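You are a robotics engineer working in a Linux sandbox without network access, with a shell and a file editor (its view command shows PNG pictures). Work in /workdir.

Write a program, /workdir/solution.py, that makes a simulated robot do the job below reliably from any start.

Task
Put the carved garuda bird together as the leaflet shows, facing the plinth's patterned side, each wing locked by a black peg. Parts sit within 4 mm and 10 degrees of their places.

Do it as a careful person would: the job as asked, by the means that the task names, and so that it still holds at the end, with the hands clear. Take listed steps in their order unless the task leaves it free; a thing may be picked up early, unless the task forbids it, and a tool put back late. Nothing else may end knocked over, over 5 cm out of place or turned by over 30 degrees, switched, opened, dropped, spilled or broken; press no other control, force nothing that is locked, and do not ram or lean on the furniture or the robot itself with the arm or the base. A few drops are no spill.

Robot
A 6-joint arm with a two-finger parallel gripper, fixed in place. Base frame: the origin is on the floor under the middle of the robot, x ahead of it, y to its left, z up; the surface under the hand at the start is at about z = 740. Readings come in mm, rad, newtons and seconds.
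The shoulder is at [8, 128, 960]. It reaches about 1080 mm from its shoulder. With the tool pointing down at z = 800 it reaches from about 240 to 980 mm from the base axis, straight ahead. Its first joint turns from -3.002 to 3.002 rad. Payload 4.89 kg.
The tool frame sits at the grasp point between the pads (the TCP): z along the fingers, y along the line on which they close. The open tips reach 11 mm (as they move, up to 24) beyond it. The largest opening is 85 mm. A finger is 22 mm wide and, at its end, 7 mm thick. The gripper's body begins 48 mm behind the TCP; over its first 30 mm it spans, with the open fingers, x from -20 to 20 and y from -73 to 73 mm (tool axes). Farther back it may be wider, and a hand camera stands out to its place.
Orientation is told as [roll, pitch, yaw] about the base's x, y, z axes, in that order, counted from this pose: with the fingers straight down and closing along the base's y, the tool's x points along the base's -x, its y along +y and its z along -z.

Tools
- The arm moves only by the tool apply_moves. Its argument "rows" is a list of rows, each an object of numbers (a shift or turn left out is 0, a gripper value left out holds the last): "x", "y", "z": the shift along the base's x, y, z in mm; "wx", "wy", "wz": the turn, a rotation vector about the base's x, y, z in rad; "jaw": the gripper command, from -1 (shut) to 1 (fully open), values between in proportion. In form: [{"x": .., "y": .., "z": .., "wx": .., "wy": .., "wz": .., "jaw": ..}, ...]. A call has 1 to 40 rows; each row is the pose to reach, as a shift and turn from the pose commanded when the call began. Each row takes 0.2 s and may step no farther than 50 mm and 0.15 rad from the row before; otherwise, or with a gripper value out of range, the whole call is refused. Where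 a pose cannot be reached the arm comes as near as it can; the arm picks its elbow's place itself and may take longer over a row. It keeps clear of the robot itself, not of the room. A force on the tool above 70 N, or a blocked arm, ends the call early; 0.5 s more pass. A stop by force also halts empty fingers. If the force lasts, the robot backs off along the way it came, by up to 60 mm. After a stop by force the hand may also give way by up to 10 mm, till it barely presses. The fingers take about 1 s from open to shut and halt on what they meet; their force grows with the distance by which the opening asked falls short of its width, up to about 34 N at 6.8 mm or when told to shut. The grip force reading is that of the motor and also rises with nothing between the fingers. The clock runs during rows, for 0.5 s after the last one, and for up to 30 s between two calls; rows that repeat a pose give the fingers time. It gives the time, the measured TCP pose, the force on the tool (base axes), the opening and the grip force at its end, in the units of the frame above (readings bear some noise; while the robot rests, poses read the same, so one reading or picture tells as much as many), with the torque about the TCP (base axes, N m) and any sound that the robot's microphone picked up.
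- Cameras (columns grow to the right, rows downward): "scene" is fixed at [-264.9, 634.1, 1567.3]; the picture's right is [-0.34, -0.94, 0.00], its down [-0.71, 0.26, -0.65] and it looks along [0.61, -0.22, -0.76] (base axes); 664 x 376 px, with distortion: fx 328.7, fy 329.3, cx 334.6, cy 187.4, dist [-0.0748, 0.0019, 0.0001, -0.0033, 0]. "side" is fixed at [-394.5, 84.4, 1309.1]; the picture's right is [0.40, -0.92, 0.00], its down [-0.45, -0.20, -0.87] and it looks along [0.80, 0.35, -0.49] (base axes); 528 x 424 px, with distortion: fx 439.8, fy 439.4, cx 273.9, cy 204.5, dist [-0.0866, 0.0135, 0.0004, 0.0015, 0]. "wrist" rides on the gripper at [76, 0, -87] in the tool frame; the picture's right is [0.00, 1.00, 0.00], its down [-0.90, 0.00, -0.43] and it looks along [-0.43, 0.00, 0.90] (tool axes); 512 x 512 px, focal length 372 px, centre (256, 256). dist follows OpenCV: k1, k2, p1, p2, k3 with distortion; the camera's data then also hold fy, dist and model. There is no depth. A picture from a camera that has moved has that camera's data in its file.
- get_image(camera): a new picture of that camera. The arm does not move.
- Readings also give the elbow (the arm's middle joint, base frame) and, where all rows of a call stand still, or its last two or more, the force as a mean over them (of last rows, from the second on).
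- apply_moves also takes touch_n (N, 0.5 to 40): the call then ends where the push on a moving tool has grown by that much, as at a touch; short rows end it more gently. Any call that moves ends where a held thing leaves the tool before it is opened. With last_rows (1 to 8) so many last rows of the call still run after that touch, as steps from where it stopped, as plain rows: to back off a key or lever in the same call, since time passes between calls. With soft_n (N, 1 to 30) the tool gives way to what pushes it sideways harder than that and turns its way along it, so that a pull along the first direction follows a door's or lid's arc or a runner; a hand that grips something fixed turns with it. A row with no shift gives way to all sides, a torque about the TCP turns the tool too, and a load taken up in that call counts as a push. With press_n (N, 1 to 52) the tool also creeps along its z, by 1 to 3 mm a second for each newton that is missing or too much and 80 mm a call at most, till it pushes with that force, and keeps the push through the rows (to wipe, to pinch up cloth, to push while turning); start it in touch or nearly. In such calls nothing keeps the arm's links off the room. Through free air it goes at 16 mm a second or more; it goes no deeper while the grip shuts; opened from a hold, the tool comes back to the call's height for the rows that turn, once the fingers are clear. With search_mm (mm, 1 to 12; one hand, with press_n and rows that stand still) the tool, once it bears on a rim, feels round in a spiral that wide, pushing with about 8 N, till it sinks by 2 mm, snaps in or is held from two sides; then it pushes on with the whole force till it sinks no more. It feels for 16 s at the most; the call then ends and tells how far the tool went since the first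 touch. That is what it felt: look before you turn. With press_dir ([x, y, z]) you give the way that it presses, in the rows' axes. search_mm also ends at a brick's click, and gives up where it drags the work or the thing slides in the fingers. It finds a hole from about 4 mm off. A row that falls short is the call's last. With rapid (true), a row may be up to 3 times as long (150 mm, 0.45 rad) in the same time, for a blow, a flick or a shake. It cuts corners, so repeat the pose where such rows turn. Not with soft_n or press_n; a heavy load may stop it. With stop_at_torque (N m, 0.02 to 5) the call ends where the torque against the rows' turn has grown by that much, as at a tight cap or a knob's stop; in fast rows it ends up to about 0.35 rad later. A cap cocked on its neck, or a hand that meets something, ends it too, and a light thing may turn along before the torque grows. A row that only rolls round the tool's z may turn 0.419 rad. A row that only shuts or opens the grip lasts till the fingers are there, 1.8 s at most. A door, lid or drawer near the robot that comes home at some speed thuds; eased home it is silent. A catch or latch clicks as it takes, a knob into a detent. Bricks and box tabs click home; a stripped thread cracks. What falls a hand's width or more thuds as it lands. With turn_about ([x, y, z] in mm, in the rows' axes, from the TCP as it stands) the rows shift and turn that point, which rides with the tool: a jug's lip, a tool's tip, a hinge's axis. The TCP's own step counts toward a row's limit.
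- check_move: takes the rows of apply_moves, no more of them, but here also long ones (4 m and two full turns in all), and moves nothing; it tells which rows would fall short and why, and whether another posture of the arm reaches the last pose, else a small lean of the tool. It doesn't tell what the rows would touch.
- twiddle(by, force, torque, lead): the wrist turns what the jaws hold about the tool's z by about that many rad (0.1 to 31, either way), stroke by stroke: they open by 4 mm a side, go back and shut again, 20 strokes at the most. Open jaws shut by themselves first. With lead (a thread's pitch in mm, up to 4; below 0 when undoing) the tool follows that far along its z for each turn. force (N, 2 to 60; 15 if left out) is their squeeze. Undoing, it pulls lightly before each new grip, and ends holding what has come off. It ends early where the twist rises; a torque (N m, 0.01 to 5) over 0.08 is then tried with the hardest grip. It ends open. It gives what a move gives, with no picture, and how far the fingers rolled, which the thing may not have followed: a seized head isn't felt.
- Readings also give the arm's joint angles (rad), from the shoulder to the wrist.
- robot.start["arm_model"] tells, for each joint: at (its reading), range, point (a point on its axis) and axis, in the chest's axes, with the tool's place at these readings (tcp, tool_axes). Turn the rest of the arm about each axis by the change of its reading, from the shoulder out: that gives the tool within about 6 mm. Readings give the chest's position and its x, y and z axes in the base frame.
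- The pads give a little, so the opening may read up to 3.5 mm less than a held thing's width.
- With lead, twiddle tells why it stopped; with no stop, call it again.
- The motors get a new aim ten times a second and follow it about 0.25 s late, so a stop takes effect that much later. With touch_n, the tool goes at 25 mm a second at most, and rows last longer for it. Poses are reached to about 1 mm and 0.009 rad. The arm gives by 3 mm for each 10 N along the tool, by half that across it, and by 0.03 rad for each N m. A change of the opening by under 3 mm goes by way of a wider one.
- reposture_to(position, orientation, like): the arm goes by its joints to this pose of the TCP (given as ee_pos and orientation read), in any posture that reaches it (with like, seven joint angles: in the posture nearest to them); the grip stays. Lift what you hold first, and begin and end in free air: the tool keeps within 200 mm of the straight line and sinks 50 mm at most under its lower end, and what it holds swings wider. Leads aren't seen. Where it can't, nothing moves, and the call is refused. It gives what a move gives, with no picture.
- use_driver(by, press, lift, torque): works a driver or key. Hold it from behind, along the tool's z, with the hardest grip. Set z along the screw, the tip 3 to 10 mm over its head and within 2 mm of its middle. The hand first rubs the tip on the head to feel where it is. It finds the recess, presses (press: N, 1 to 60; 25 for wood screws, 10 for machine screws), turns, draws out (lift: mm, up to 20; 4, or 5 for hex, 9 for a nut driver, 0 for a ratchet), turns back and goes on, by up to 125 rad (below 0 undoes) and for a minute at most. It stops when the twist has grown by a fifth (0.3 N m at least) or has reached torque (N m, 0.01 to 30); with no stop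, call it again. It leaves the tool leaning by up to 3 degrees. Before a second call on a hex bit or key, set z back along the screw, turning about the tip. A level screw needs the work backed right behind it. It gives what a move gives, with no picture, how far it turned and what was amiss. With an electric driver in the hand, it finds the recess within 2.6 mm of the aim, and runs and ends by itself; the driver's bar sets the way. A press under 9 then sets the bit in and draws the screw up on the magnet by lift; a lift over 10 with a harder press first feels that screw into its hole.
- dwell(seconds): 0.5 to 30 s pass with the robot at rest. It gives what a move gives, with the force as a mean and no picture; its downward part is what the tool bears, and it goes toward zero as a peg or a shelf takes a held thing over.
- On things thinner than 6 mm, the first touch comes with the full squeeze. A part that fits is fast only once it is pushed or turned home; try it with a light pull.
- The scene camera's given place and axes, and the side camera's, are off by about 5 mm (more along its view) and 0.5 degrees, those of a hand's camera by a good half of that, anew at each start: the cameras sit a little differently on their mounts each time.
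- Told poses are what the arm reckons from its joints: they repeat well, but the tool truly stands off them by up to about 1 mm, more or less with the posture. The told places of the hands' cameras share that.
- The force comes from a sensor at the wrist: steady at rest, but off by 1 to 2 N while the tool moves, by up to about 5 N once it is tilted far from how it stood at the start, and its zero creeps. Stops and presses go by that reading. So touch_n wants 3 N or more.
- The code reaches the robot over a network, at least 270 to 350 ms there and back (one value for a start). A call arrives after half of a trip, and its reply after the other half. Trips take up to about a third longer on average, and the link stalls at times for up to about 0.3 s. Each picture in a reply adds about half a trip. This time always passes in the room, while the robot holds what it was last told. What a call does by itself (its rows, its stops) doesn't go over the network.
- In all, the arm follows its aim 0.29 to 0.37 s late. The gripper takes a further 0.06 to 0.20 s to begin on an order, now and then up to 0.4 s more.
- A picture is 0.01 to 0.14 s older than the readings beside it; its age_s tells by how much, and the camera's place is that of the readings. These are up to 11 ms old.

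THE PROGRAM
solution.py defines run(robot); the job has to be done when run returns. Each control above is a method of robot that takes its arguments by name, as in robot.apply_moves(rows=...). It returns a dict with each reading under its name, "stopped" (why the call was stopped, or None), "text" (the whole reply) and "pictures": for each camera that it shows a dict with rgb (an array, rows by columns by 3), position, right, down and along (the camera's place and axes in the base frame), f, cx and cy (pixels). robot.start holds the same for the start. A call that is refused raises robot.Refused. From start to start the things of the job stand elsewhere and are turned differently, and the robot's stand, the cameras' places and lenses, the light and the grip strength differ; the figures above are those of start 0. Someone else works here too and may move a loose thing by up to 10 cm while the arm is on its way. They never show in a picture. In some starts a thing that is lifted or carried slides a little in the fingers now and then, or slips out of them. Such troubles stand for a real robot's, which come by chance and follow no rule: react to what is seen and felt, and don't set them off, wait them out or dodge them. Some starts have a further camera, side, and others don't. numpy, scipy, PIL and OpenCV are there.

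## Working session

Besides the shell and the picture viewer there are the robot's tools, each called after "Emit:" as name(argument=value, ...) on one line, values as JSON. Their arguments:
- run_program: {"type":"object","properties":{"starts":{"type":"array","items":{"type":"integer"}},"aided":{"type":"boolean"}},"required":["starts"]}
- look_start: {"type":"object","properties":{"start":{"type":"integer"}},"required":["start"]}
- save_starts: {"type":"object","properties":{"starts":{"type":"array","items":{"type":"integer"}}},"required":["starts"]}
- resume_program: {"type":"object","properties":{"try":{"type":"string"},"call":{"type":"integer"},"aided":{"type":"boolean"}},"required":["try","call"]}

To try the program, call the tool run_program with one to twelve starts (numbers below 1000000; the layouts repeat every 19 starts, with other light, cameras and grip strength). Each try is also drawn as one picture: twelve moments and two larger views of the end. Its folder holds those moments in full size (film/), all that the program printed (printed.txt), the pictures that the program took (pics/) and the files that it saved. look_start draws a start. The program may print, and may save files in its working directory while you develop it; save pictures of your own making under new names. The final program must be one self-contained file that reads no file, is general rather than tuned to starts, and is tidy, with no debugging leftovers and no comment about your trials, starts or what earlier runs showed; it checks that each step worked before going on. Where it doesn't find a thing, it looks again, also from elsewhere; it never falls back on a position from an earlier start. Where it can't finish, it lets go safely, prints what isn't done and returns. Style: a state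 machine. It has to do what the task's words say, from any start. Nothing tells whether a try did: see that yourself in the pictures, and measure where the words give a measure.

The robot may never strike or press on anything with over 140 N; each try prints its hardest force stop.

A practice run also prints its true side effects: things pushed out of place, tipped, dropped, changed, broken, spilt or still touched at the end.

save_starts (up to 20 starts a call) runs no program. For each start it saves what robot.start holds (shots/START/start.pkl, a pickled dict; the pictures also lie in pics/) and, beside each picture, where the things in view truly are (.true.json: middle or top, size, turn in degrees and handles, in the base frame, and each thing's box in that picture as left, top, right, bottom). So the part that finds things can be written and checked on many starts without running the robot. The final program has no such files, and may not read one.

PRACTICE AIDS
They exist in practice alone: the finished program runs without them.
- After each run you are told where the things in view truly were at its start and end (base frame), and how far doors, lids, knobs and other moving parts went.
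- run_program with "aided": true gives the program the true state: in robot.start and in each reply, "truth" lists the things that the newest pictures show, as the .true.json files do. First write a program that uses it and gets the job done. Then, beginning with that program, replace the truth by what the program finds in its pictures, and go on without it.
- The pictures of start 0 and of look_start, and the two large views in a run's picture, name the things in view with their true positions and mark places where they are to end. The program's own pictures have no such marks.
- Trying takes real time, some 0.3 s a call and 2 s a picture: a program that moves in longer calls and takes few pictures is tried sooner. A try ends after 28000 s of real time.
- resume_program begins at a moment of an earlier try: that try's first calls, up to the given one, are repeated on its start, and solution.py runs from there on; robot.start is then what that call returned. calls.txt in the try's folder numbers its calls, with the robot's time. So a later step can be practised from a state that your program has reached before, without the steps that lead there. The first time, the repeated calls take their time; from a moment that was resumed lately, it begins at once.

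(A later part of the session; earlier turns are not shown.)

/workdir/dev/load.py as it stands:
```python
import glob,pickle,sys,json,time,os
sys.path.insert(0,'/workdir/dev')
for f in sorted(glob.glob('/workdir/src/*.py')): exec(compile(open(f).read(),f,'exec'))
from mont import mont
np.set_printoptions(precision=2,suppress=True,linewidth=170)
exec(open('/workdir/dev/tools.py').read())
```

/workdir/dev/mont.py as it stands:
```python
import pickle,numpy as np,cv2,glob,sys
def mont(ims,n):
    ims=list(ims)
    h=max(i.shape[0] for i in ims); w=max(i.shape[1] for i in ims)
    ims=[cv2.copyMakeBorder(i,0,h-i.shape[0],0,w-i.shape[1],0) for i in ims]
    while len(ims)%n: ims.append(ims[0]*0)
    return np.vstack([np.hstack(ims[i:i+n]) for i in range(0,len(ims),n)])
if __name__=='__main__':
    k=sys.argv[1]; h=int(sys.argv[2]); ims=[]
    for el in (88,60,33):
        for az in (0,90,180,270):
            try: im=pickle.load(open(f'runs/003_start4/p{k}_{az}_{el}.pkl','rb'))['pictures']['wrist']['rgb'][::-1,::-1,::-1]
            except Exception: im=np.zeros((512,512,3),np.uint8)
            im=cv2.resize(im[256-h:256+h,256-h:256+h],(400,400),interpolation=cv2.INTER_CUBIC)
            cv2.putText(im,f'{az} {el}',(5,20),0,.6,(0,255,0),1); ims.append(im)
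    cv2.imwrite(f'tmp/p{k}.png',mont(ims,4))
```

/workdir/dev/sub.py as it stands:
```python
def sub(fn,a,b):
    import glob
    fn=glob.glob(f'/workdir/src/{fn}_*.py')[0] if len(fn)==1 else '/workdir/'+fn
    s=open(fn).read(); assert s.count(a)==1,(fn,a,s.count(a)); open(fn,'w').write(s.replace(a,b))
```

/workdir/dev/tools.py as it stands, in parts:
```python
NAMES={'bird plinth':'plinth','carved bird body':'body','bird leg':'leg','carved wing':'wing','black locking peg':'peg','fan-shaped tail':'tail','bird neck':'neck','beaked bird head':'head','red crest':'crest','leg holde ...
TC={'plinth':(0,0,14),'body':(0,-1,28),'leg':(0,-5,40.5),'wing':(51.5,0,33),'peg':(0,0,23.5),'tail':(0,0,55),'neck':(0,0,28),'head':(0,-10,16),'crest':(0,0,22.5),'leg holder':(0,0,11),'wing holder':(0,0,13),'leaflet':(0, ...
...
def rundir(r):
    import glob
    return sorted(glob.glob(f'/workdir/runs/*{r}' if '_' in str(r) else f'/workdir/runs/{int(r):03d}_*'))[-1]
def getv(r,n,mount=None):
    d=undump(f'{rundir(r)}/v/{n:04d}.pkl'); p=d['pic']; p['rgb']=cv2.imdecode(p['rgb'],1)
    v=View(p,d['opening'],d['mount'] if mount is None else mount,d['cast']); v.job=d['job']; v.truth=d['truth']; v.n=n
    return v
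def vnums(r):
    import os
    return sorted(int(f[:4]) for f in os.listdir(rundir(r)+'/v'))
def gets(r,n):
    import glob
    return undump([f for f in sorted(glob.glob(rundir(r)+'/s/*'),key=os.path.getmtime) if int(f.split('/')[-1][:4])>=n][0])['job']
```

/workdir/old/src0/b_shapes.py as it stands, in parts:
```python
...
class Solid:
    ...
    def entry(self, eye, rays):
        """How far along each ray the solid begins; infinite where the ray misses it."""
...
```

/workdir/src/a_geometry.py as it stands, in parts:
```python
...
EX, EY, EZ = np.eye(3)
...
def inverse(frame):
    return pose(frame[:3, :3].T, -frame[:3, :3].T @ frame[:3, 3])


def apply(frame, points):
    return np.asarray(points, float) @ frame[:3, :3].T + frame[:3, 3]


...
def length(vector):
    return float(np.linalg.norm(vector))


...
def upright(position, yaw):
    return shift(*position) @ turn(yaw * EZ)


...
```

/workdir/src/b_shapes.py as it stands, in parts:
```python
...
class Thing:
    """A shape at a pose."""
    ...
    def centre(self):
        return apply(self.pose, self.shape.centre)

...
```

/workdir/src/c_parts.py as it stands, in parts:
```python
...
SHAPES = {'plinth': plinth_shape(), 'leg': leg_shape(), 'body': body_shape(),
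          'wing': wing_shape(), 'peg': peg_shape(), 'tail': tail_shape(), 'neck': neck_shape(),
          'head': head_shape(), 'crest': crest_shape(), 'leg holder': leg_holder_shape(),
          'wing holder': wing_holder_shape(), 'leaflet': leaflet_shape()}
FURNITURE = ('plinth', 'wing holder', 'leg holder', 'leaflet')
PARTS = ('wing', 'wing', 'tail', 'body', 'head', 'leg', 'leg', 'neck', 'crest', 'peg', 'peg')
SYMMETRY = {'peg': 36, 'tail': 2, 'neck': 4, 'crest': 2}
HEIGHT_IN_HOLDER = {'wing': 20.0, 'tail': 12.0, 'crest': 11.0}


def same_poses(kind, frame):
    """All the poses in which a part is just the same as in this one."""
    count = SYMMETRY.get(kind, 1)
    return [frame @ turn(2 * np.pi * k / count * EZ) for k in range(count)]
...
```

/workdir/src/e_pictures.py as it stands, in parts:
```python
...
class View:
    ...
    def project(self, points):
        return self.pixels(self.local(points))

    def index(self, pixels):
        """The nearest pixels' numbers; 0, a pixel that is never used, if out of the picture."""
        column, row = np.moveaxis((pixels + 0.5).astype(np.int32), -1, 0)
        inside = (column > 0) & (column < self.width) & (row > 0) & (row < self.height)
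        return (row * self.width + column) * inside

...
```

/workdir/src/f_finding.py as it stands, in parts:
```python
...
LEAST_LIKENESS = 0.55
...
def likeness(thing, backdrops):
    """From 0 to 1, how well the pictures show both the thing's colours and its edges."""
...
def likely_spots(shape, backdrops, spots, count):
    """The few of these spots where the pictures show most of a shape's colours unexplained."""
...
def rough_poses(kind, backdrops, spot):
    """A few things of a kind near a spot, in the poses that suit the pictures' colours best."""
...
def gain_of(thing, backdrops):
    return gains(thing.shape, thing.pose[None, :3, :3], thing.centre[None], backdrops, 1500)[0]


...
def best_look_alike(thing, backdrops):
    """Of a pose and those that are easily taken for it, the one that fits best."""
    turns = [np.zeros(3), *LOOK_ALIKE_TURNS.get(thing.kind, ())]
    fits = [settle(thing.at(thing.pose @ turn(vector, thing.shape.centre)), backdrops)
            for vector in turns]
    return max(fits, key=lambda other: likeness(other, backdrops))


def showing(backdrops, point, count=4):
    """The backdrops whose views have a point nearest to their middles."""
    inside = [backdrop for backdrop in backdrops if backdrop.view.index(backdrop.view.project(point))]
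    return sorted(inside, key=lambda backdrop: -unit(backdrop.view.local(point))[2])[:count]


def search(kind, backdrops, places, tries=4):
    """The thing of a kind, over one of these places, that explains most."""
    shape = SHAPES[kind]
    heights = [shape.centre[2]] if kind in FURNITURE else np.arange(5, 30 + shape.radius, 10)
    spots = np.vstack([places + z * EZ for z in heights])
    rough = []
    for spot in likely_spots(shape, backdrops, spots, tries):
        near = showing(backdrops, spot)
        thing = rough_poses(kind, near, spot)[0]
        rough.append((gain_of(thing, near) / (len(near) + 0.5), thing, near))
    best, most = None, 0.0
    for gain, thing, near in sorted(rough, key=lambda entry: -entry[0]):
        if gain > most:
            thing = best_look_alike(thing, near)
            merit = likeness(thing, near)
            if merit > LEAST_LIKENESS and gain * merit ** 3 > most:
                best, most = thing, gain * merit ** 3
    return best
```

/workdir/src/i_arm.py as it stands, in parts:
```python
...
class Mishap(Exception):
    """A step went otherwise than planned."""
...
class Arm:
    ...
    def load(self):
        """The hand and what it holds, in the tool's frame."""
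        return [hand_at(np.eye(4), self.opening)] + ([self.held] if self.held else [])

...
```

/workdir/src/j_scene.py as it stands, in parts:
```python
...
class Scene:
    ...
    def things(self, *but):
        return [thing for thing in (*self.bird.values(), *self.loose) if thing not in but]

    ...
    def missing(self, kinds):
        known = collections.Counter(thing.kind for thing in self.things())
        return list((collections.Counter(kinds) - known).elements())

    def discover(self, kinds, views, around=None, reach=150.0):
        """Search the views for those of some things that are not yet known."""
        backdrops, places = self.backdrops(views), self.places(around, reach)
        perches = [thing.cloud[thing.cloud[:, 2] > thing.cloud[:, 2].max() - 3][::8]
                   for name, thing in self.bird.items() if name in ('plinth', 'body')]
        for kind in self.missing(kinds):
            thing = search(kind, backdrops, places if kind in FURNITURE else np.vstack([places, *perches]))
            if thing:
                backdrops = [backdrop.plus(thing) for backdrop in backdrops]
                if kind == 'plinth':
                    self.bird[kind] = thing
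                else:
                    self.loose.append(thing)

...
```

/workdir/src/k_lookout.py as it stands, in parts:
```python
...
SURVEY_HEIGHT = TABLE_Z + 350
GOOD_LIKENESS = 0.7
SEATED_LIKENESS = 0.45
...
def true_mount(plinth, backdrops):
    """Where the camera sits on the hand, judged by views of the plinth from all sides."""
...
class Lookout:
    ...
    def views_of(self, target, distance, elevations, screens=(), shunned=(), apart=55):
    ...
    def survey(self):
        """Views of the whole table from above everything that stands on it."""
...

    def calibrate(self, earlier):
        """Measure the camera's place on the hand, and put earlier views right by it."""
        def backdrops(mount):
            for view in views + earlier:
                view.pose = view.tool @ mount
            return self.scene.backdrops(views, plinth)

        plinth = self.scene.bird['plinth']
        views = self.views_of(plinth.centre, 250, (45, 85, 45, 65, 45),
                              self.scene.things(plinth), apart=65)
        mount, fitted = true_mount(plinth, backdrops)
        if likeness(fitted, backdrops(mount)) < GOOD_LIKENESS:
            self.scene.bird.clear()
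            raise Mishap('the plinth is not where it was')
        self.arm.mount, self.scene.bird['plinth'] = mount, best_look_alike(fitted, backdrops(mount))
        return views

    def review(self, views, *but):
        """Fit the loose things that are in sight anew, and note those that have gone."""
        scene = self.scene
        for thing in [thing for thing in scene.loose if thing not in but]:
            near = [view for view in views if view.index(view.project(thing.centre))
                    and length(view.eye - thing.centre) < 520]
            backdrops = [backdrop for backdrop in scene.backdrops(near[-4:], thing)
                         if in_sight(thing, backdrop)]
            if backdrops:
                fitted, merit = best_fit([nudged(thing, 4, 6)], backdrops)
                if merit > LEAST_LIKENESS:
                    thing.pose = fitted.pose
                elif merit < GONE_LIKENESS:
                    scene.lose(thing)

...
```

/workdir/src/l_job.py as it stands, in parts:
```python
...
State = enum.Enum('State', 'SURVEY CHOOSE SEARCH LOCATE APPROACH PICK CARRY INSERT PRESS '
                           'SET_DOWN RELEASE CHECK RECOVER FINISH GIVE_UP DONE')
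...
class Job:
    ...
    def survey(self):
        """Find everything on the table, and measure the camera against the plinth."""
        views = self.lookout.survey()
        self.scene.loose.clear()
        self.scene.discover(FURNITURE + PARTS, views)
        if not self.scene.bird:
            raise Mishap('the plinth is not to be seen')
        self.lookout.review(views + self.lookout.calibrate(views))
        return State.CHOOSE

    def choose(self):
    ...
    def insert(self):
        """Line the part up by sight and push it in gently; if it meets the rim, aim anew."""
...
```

View /workdir/tmp/r.png

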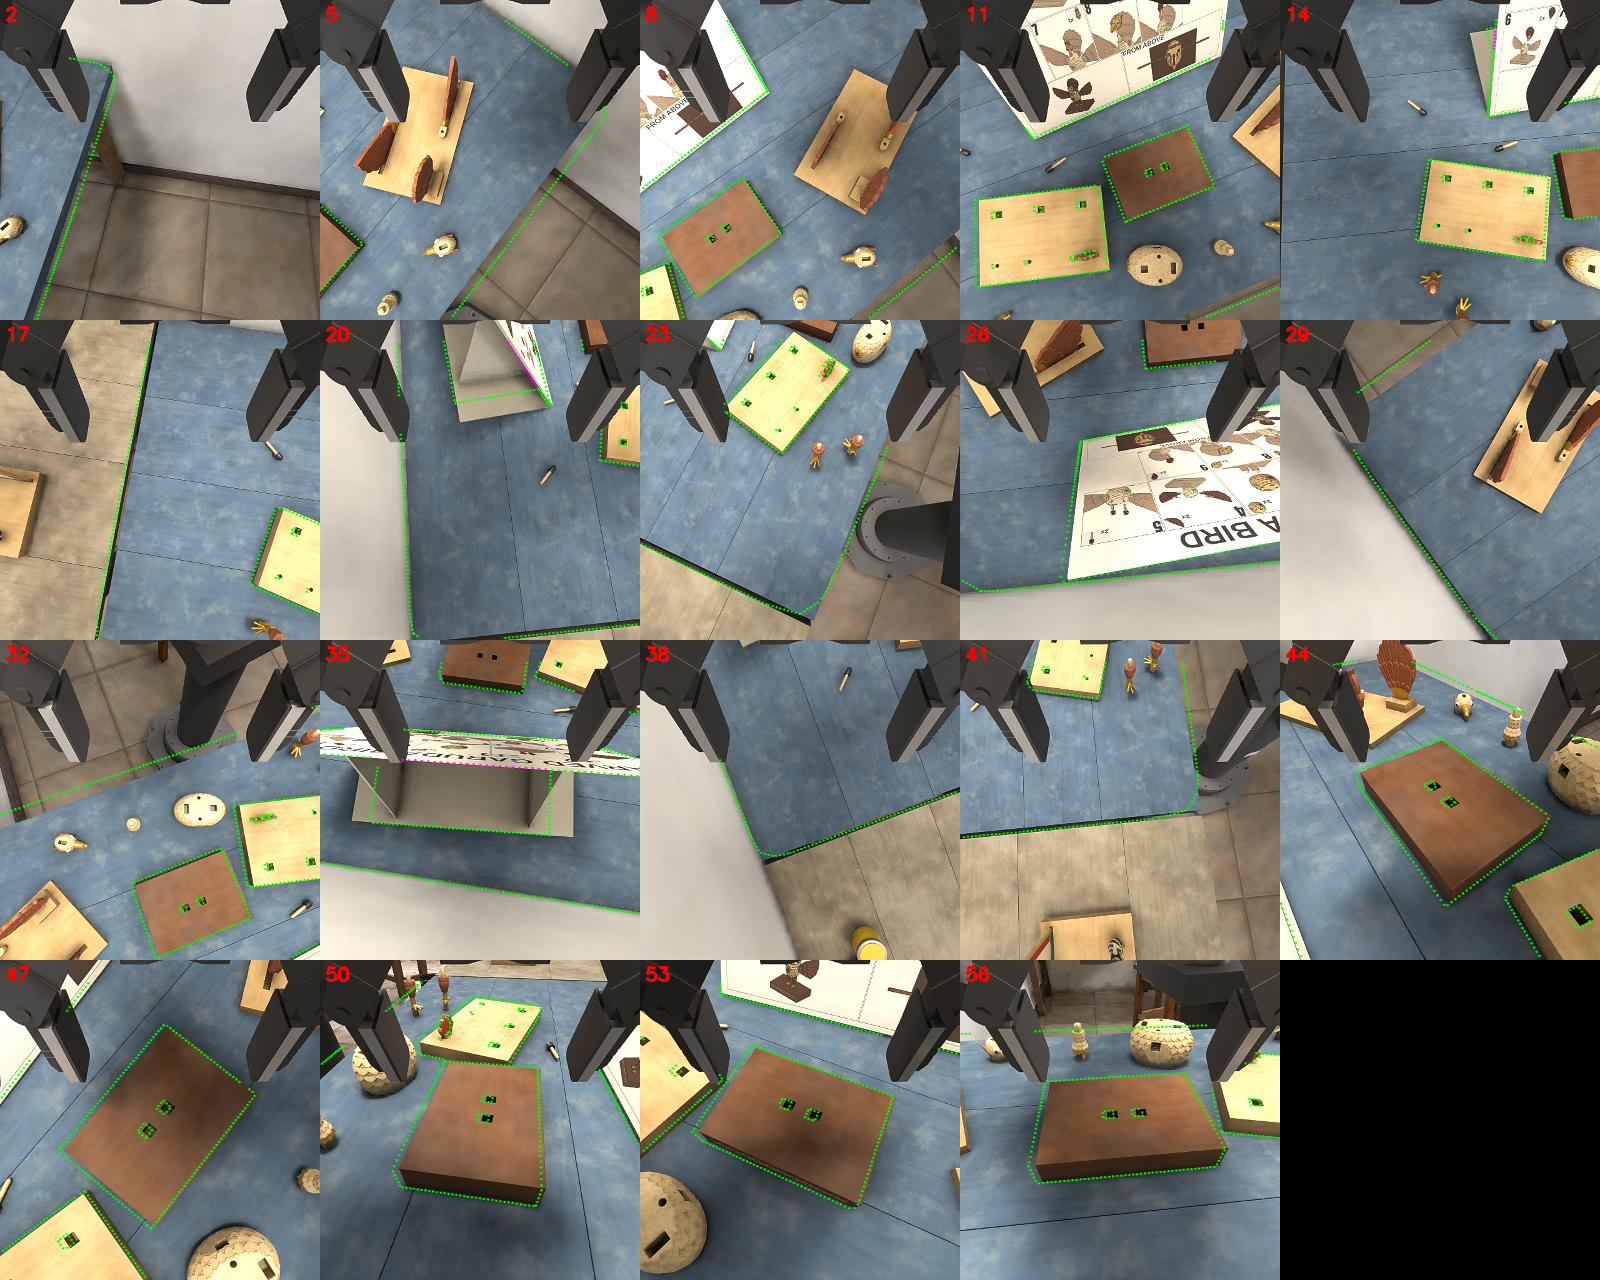

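```bash
cd /workdir && python3 - <<'E'
import sys; sys.path.insert(0,'dev')
from sub import sub
s=open('src/f_finding.py').read(); i=s.index('def search(')
s=s[:i]+'''def search(kind, backdrops, places, hints=()):
    """The thing of a kind, over one of these places or like one of the hints, that explains most."""
    shape = SHAPES[kind]
    heights = [shape.centre[2]] if kind in FURNITURE else np.arange(5, 30 + shape.radius, 10)
    spots = likely_spots(shape, backdrops, np.vstack([places + z * EZ for z in heights]), 4)
    rough = []
    for thing in [*hints, *[rough_poses(kind, showing(backdrops, spot), spot)[0] for spot in spots]]:
        near = showing(backdrops, thing.centre)
        rough.append((gain_of(thing, near) / (len(near) + 0.5), thing, near))
    best, most = None, 0.04 * shape.radius ** 2 * LEAST_LIKENESS ** 3
    for gain, thing, near in sorted(rough, key=lambda entry: -entry[0]):
        if gain > most:
            thing = best_look_alike(thing, near)
            merit = likeness(thing, near)
            if merit > (0.4 if kind in FURNITURE else LEAST_LIKENESS) and gain * merit ** 3 > most:
                best, most = thing, gain * merit ** 3
    return best
'''
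open('src/f_finding.py','w').write(s)
sub('c',"""HEIGHT_IN_HOLDER = {'wing': 20.0, 'tail': 12.0, 'crest': 11.0}
""","""HEIGHT_IN_HOLDER = {'wing': 20.0, 'tail': 12.0, 'crest': 11.0}

# The holders' slots: for which part, where, and how it is turned there.
SLOTS = {'wing holder': (('wing', 12, 50, np.pi), ('wing', 8, -45, 0), ('tail', -90, -49, 0)),
         'leg holder': (('crest', 75, -43, 0),)}
""")
sub('j','''            thing = search(kind, backdrops, places if kind in FURNITURE else np.vstack([places, *perches]))
''','''            thing = search(kind, backdrops, places if kind in FURNITURE else np.vstack([places, *perches]),
                           self.in_slots(kind))
''')
sub('j','''    def discover(''','''    def in_slots(self, kind):
        """Parts of a kind as they would stand in those slots of the holders that seem empty."""
        parts = [Thing(kind, holder.pose @ upright((x, y, HEIGHT_IN_HOLDER[kind]), yaw))
                 for holder in self.loose for name, x, y, yaw in SLOTS.get(holder.kind, ()) if name == kind]
        return [part for part in parts
                if all(length(part.centre - other.centre) > 20 for other in self.loose)]

    def discover(''')
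s=open('src/k_lookout.py').read(); i=s.index('    def calibrate('); k=s.index('    def review(')
s=s[:i]+'''    def calibrate(self, views, others=()):
        """Measure the camera's place on the hand, and put the views right; gives the likeness."""
        def backdrops(mount):
            for view in (*views, *others):
                view.pose = view.tool @ mount
            return self.scene.backdrops(showing_plinth, plinth)

        plinth = self.scene.bird['plinth']
        showing_plinth = [view for view in views if view.index(view.project(plinth.centre))]
        self.arm.mount, fitted = true_mount(plinth, backdrops)
        corrected = backdrops(self.arm.mount)
        self.scene.bird['plinth'] = best_look_alike(fitted, corrected)
        return likeness(self.scene.bird['plinth'], corrected)

'''+s[k:]
open('src/k_lookout.py','w').write(s)
sub('l','''        views = self.lookout.survey()
        self.scene.loose.clear()
        self.scene.discover(FURNITURE + PARTS, views)
        if not self.scene.bird:
            raise Mishap('the plinth is not to be seen')
        self.lookout.review(views + self.lookout.calibrate(views))
        return State.CHOOSE
''','''        scene, lookout = self.scene, self.lookout
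        views = lookout.survey()
        scene.loose.clear()
        scene.discover(['plinth'], views)
        if not scene.bird:
            raise Mishap('the plinth is not to be seen')
        lookout.calibrate(views)
        scene.discover(FURNITURE + PARTS, views)
        plinth = scene.bird['plinth']
        close = lookout.views_of(plinth.centre, 250, (45, 85, 45, 65, 45), scene.things(plinth), apart=65)
        if lookout.calibrate(close, views) < GOOD_LIKENESS:
            scene.bird.clear()
            raise Mishap('the plinth is not where it was')
        lookout.review(views + close)
        scene.discover(FURNITURE + PARTS, views + close)
        return State.CHOOSE
''')
sub('k','GOOD_LIKENESS = 0.7','GOOD_LIKENESS = 0.65')
E
cat > dev/t14.py <<'E'
exec(open('/workdir/dev/load.py').read())
import re
cv2.setNumThreads(1)
_s=search
def search(kind,B,*a):
    t=_s(kind,B,*a)
    if t: n=showing(B,t.centre); t.merit=likeness(t,n); t.g=gain_of(t,n)/(len(n)+.5)/t.shape.radius**2
    return t
for r in sys.argv[1:]:
    log=open(rundir(r)+'/log.txt').read(); n1=int(re.search(r'== CHOOSE \w+ #(\d+)',log)[1])
    ns=[n for n in vnums(r) if n<=n1]; V=[getv(r,n) for n in ns[:-5]]; j=gets(r,n1); M=j.arm.mount
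    T={}
    for v in V:
        for t in v.truth or []: T[t['name'],tuple(np.round(np.array(t['centre'])/30))]=t
    sc=j.scene; sc.loose=[]; sc.bird={}; t0=time.process_time()
    sc.discover(['plinth'],V); m0=sc.bird['plinth'].merit; m=j.lookout.calibrate(V); sc.discover(FURNITURE+PARTS,V)
    D=inverse(M)@j.arm.mount; out=[]
    for t in sc.loose:
        c=apply(t.pose,TC[t.kind]); e=min([length(c-x['centre']) for x in T.values() if NAMES.get(x['name'])==t.kind],default=-1)
        out.append(f'{t.kind} {t.merit:.2f}/{t.g:.2f}'+(f' ERR{e:.0f}' if e>4 else ''))
    print(r,f'{m0:.2f}->{m:.2f} cpu {time.process_time()-t0:.0f}',D[:3,3],'missing',sc.missing(FURNITURE+PARTS),'; '.join(out),flush=True)
E
(python3 dev/t14.py 021_start2 021_start3 021_start4 013_start1 > tmp/a.txt & python3 dev/t14.py 021_start5 021_start6 021_start7 > tmp/b.txt; wait); cat tmp/a.txt tmp/b.txt
```

```text
021_start2 0.68->0.86 cpu 32 [-0.76 -0.97  0.38] missing [] wing holder 0.76/0.86; leg holder 0.92/1.10; leaflet 0.72/0.93; wing 0.78/0.10; wing 0.77/0.10; tail 0.68/0.09; body 0.90/1.04; head 0.77/0.63; leg 0.75/0.24; leg 0.75/0.26; neck 0.77/0.58; crest 0.67/0.10 ERR7; peg 0.86/0.42; peg 0.84/0.35
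021_start3 0.79->0.87 cpu 31 [-0.95 -0.39  1.15] missing [] wing holder 0.71/0.93; leg holder 0.92/1.01; leaflet 0.71/0.85; wing 0.81/0.12; wing 0.83/0.10; tail 0.82/0.26; body 0.90/1.60; head 0.75/0.61; leg 0.72/0.20; leg 0.72/0.20; neck 0.79/0.63; crest 0.70/0.17; peg 0.84/0.38; peg 0.84/0.38
021_start4 0.83->0.87 cpu 30 [ 0.61  0.42 -0.15] missing ['peg', 'peg'] wing holder 0.73/0.94; leg holder 0.89/1.04; leaflet 0.64/0.71 ERR42; wing 0.84/0.16; wing 0.79/0.08; tail 0.78/0.23; body 0.90/0.65; head 0.77/0.42; leg 0.73/0.25; leg 0.70/0.23; neck 0.78/0.49; crest 0.72/0.16
013_start1 0.83->0.87 cpu 29 [0.2  0.64 0.45] missing [] wing holder 0.72/1.11; leg holder 0.88/1.36; leaflet 0.80/1.04; wing 0.82/0.16; wing 0.83/0.15; tail 0.84/0.23; body 0.88/1.23; head 0.78/0.60; leg 0.74/0.24; leg 0.64/0.17 ERR10; neck 0.79/0.60; crest 0.70/0.16; peg 0.75/0.26; peg 0.78/0.15
021_start5 0.58->0.89 cpu 34 [0.2  1.23 0.63] missing [] wing holder 0.71/0.77; leg holder 0.93/1.29; leaflet 0.80/0.85; wing 0.85/0.14; wing 0.78/0.06; tail 0.70/0.18; body 0.83/0.98; head 0.80/0.79; leg 0.73/0.23; leg 0.73/0.19; neck 0.83/0.62; crest 0.77/0.19 ERR4; peg 0.79/0.28; peg 0.79/0.21
021_start6 0.84->0.86 cpu 29 [ 0.69 -0.38  1.  ] missing ['peg'] wing holder 0.78/0.99; leg holder 0.90/1.05; leaflet 0.70/0.84; wing 0.82/0.11; wing 0.76/0.03; tail 0.77/0.20; body 0.90/1.08; head 0.81/0.64; leg 0.76/0.22; leg 0.76/0.19; neck 0.83/0.56; crest 0.77/0.15 ERR6; peg 0.82/0.32
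021_start7 0.81->0.86 cpu 34 [0.61 0.63 0.09] missing [] wing holder 0.75/0.98; leg holder 0.89/1.22; leaflet 0.74/0.66; wing 0.86/0.15; wing 0.85/0.10; tail 0.88/0.33; body 0.91/1.40; head 0.82/0.75; leg 0.75/0.22; leg 0.75/0.20; neck 0.83/0.65; crest 0.78/0.19; peg 0.82/0.34; peg 0.78/0.26
```

```bash
cd /workdir && ls && wc -l src/*.py && ls dev && cat src/l_job.py
```

```text
dev
old
pics
runs
shots
solution.py
src
start0
tmp
    92 src/a_geometry.py
   184 src/b_shapes.py
   171 src/c_parts.py
    99 src/d_kinematics.py
   227 src/e_pictures.py
   220 src/f_finding.py
   127 src/g_space.py
   190 src/h_grasps.py
   114 src/i_arm.py
   171 src/j_scene.py
   263 src/k_lookout.py
   305 src/l_job.py
  2163 total
base0.py
base1.py
build.sh
cal0.py
cal1.py
e1.py
e2.py
exp6.py
exp7.py
lg
load.py
load0.py
mont.py
names.py
ov.py
oz.py
pfit.py
pshapes.py
sm
sub.py
t1.py
t10.py
t11.py
t12.py
t13.py
t14.py
t2.py
t3.py
t4.py
t5.py
t6.py
t7.py
t8.py
t9.py
tools.py
trace.py
vis0.py


# ----------------------------------------------------------------------------
# The job, as a state machine. Each state's method returns the next state.
# ----------------------------------------------------------------------------

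State = enum.Enum('State', 'SURVEY CHOOSE SEARCH LOCATE APPROACH PICK CARRY INSERT PRESS '
                           'SET_DOWN RELEASE CHECK RECOVER FINISH GIVE_UP DONE')
HOVER = 6.0
MOST_SETBACKS = 16

# Where to aim in turn: heights for a wing, which binds if low but not if a little high;
# for the other parts, steps along and across the camera's line of sight, and twists.
WING_LIFTS = (1, 3, 5, -1, 2, 7, -3)
NUDGES = ((0, 0, 0), (0, 0, 0), (1.3, 0, 0), (-1.3, 0, 0), (0, 0, 6), (0, 0, -6),
          (0, 0, 12), (0, 0, -12), (0, 1.3, 0), (0, -1.3, 0))
TWISTING = ('leg', 'neck', 'head')


class Job:
    def __init__(self, robot):
        self.arm, self.scene = Arm(robot), Scene()
        self.lookout = Lookout(self.arm, self.scene)
        self.part, self.places, self.plan = None, [], None
        self.fewest_undone, self.setbacks = len(PLACES), 0

    def step(self, state):
        if self.setbacks >= MOST_SETBACKS:
            state = State.GIVE_UP
        try:
            return getattr(self, state.name.lower())()
        except Mishap as mishap:
            print(f'{state.name}: {mishap}')
            self.setbacks += 1
            return State.RECOVER

    def undone(self):
        return [place for place in PLACES.values() if not self.scene.is_home(place)]

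    def survey(self):
        """Find everything on the table, and measure the camera against the plinth."""
        scene, lookout = self.scene, self.lookout
        views = lookout.survey()
        scene.loose.clear()
        scene.discover(['plinth'], views)
        if not scene.bird:
            raise Mishap('the plinth is not to be seen')
        lookout.calibrate(views)
        scene.discover(FURNITURE + PARTS, views)
        plinth = scene.bird['plinth']
        close = lookout.views_of(plinth.centre, 250, (45, 85, 45, 65, 45), scene.things(plinth), apart=65)
        if lookout.calibrate(close, views) < GOOD_LIKENESS:
            scene.bird.clear()
            raise Mishap('the plinth is not where it was')
        lookout.review(views + close)
        scene.discover(FURNITURE + PARTS, views + close)
        return State.CHOOSE

    def choose(self):
        """Take up the first step of the leaflet that is not done."""
        scene, undone = self.scene, self.undone()
        if len(undone) < self.fewest_undone:
            self.fewest_undone, self.setbacks = len(undone), 0
        if not undone:
            return State.FINISH
        self.plan, self.places = None, [place for place in undone if place.kind == undone[0].kind]
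        for place in self.places:
            if place.name in scene.bird:
                self.setbacks += 1
                # A peg that stays far out stands on its wing's tenon.
                if place.kind == 'peg' and scene.gap(place) > 14 and self.setbacks % 2:
                    place = PLACES[place.name.replace('peg', 'wing')]
                self.part, self.places = scene.bird[place.name], [place]
                return State.APPROACH
        parts = [thing for thing in scene.loose if thing.kind == undone[0].kind]
        if scene.lost or not parts:
            return State.SEARCH
        self.part = max(parts, key=lambda part: tilt_of(part.pose))
        return State.LOCATE

    def search(self):
        """Look where things were lost; failing that, everywhere, and behind the large things."""
        scene, kind = self.scene, self.places[0].kind
        if scene.lost and self.setbacks % 4 < 3:
            thing = scene.lost.pop()
            if thing.kind in scene.missing(FURNITURE + PARTS):
                self.lookout.search_near(thing.centre, (70, 50, 50))
            return State.CHOOSE
        scene.lost.clear()
        scene.discover(FURNITURE + PARTS, self.lookout.survey())
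        for thing in scene.things():
            if thing.kind in FURNITURE and kind in scene.missing(PARTS):
                self.lookout.search_near(thing.centre, (35, 35, 35, 35))
        if not any(thing.kind == kind for thing in scene.loose):
            self.setbacks += 3
            raise Mishap(f'no {kind} is to be seen')
        return State.CHOOSE

    def locate(self):
        self.lookout.locate(self.part)
        return State.APPROACH

    def plans(self):
        """Plans for the part, straight to its place or by way of the table, the safest first."""
        scene, part = self.scene, self.part
        space = scene.space(part)
        goals = {place: same_poses(part.kind, scene.goal(place)) for place in self.places}
        if part not in scene.loose:
            goals = {place: [nearest_same(part.kind, goals[place][0], part.pose)] for place in goals}
        detours = []
        for lean in (62 * DEG, 96 * DEG):
            yield from fitting_plans(part, goals, space, lean)[:12]
            if part in scene.loose:
                detours = detours or resting_plans(part, space, scene.free_spots(part))
            yield from (plan for plan in detours if fitting_plans(part.at(plan.goal), goals, space, lean, 1))
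        yield from detours[self.setbacks % 4::2]

    def approach(self):
        """Choose a grasp, and bring the open hand up to it."""
        part = self.part
        for plan in self.plans():
            grasp = plan.grasp
            tool = part.pose @ grasp.frame
            load = [hand_at(np.eye(4), grasp.width), part.at(inverse(grasp.frame))]
            onward = self.scene.space(part).ways(shift(z=grasp.lift) @ tool,
                                                 plan.halt() @ grasp.frame, load, 30)
            if any(onward) and self.arm.travel(tool @ shift(z=-APPROACH), self.scene.space(), grasp.opening):
                self.plan = plan
                return State.PICK
        raise Mishap(f'the {self.part.kind} is out of reach')

    def pick(self):
        """Make sure that the part is still there, grip it, and see how it sits in the fingers."""
        arm, scene, part, grasp = self.arm, self.scene, self.part, self.plan.grasp
        fitted, merit = best_fit([nudged(part, 0.7, 1)], scene.backdrops([arm.look()], part))
        if merit < SEATED_LIKENESS:
            raise Mishap(f'the {part.kind} has been moved')
        part.pose = fitted.pose
        tool = part.pose @ grasp.frame
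        if not arm.feel(tool, 4, 6):
            if length((arm.tool - tool)[:3, 3]) > 3:
                raise Mishap(f'something is in the way to the {part.kind}')
            arm.go(shift(z=0.5) @ arm.aim)
        arm.grip(0)
        if abs(arm.opening - grasp.width) > 4:
            arm.grip(grasp.opening)
            raise Mishap(f'the fingers missed the {part.kind}')
        scene.remove(part)
        self.lookout.note_held(part, grasp)
        return State.PRESS if self.plan.place and self.is_entered() else State.CARRY

    def tool_at(self, gap, offset=np.eye(4)):
        """The tool's pose with which the held part is so far short of its place."""
        return self.plan.place.drawn_out(self.plan.goal, gap) @ offset @ inverse(self.arm.held.pose)

    def misfit(self):
        return self.plan.place.misfit(self.arm.tool @ self.arm.held.pose, self.plan.goal)

    def is_entered(self):
        gap, beside, _ = self.misfit()
        return -8 < gap < self.plan.place.depth - 5 and beside < 10

    def carry(self):
        """Lift the part, and bring it before its place or over its spot on the table."""
        arm, plan = self.arm, self.plan
        arm.go(shift(z=plan.grasp.lift) @ arm.aim, 6)
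        if not arm.travel(plan.halt() @ inverse(arm.held.pose), self.scene.space()):
            raise Mishap(f'there is no way to carry the {self.part.kind}')
        return State.INSERT if plan.place else State.SET_DOWN

    def sight(self, touching=False):
        """Look at the held part and the bird, and put the goal right."""
        arm, plan = self.arm, self.plan
        view = arm.look(touching)
        if not touching:
            self.lookout.track_held(view, plan.grasp)
        sways = np.outer((3, 6, 9), plan.goal[:3, :3] @ plan.place.way)
        merits = self.lookout.track_bird([view], [arm.held.at(view.tool @ arm.held.pose)],
                                         sways if touching and self.part.kind == 'wing' else ())
        if max(merits['plinth'], merits[plan.place.parent]) < SEATED_LIKENESS:
            raise Mishap('the bird is not where it was')
        plan.goal = nearest_same(self.part.kind, self.scene.goal(plan.place), plan.goal)

    def offsets(self):
        """The aims to try, in the goal's frame."""
        if self.part.kind == 'wing':
            return [shift(z=lift) for lift in WING_LIFTS]
        along = -unit((inverse(self.plan.goal) @ self.arm.aim @ CAMERA_MOUNT)[:3, 3] * (1, 1, 0))
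        return [upright(ahead * along + aside * np.cross(EZ, along), twist * DEG)
                for ahead, aside, twist in NUDGES if not twist or self.part.kind in TWISTING]

    def insert(self):
        """Line the part up by sight and push it in gently; if it meets the rim, aim anew."""
        arm, place = self.arm, self.plan.place
        self.sight()
        for offset in self.offsets():
            arm.feel(self.tool_at(place.depth + HOVER, offset), 3, 8)
            self.sight()
            mouth = self.tool_at(place.depth + 3, offset)
            arm.follow(line(arm.aim, mouth, 5) + line(mouth, self.tool_at(self.plan.short - 2, offset), 2), touch=5)
            self.sight(touching=True)
            if self.is_entered() and (place.kind != 'wing' or self.misfit()[0] < 10):
                return State.PRESS
            arm.follow(line(arm.aim, mouth, 4))
        raise Mishap(f'the {place.name} does not go in')

    def press(self):
        """Push a part that has entered its place the rest of the way."""
        arm, plan = self.arm, self.plan
        way = plan.goal[:3, :3] @ plan.place.way
        for force in (6, 9, 12):
            gap = self.misfit()[0] - plan.short
            if gap > force / 6:
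                ahead = gap + force / 3 - (arm.aim - arm.tool)[:3, 3] @ way
                arm.feel(shift(*way * ahead) @ arm.aim, 1.5, force)
                self.sight(touching=True)
        return State.RELEASE

    def set_down(self):
        """Lower the part till it stands."""
        arm, plan = self.arm, self.plan
        self.lookout.track_held(arm.look(), plan.grasp)
        tool = plan.goal @ inverse(arm.held.pose)
        if arm.feel(shift(z=16) @ tool, 3, 6):
            arm.feel(shift(z=-4) @ tool, 1.2, 3)
        return State.RELEASE

    def release(self):
        """Open the fingers and draw them back."""
        arm, plan = self.arm, self.plan
        part, arm.held = arm.held.at(arm.tool @ arm.held.pose), None
        if plan.place:
            self.scene.add(plan.place, part)
        else:
            self.scene.loose.append(part)
            self.setbacks += 1
        arm.grip(plan.opening)
        arm.go(arm.aim @ shift(z=-APPROACH), 6)
        self.part = part
        return State.CHECK if plan.place else State.LOCATE

    def check(self):
        """See whether the part sits in its place."""
        place, plinth = self.plan.place, self.scene.bird['plinth']
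        target = apply(inverse(plinth.pose), self.scene.ideal(place.name)[:3, 3]) + (place.depth + 8) * EZ
        self.lookout.check_bird(np.minimum(target, 160), place.name)
        return State.CHOOSE

    def recover(self):
        """Get clear after a mishap; a part that is still held goes back to where it was."""
        arm, scene, plan = self.arm, self.scene, self.plan
        if arm.held and arm.opening > 2:
            if plan.place and self.is_entered():
                return State.RELEASE
            spot = self.part.centre if plan.place else scene.free_spots(self.part)[self.setbacks % 3]
            goal = shift(*(spot - self.part.centre)[:2]) @ self.part.pose
            if plan.place and self.misfit()[1] < 10:
                arm.go(self.tool_at(plan.place.depth + STAND_OFF), 6)
            self.plan = Plan(plan.grasp, goal, plan.grasp.opening)
            return State.CARRY
        dropped, arm.held = arm.held, None
        if dropped:
            scene.lost.append(dropped.at(arm.tool @ dropped.pose))
        back = arm.aim @ shift(z=-30)
        if scene.table and scene.space().reaches(back, 5.0):
            arm.feel(back, 5, 15)
        if not scene.bird:
            return State.SURVEY
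        if plan and plan.place and length((arm.tool - plan.goal)[:2, 3]) < 200:
            if plan.place.name not in scene.bird:
                scene.add(plan.place, self.part.at(plan.place.drawn_out(plan.goal, 5)))
            return State.CHECK
        return State.CHOOSE

    def finish(self):
        """Check every part once more, and take the hand away."""
        self.lookout.check_bird((0, 0, 140))
        if self.undone():
            self.setbacks += 1
            return State.CHOOSE
        self.arm.travel(shift(z=80) @ self.arm.aim, self.scene.space())
        print('The bird is put together.')
        return State.DONE

    def give_up(self):
        """Lay down what is held, get clear, and say what is left."""
        arm, scene = self.arm, self.scene
        try:
            if arm.held and arm.opening > 2:
                spot = scene.free_spots(self.part)[0]
                arm.travel(shift(*(spot - arm.aim[:3, 3])[:2]) @ arm.aim, scene.space())
                arm.feel(shift(z=TABLE_Z - arm.aim[2, 3]) @ arm.aim, 3, 5)
            arm.held = None
            arm.grip(min(WIDE_OPEN, arm.opening + 20))
            arm.feel(shift(z=80) @ arm.aim, 5, 15)
        except Mishap as mishap:
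            print(f'GIVE_UP: {mishap}')
        print('Not done:', ', '.join(place.name for place in self.undone()) or 'the last check')
        return State.DONE


def run(robot):
    job, state = Job(robot), State.SURVEY
    while state is not State.DONE:
        state = job.step(state)
```

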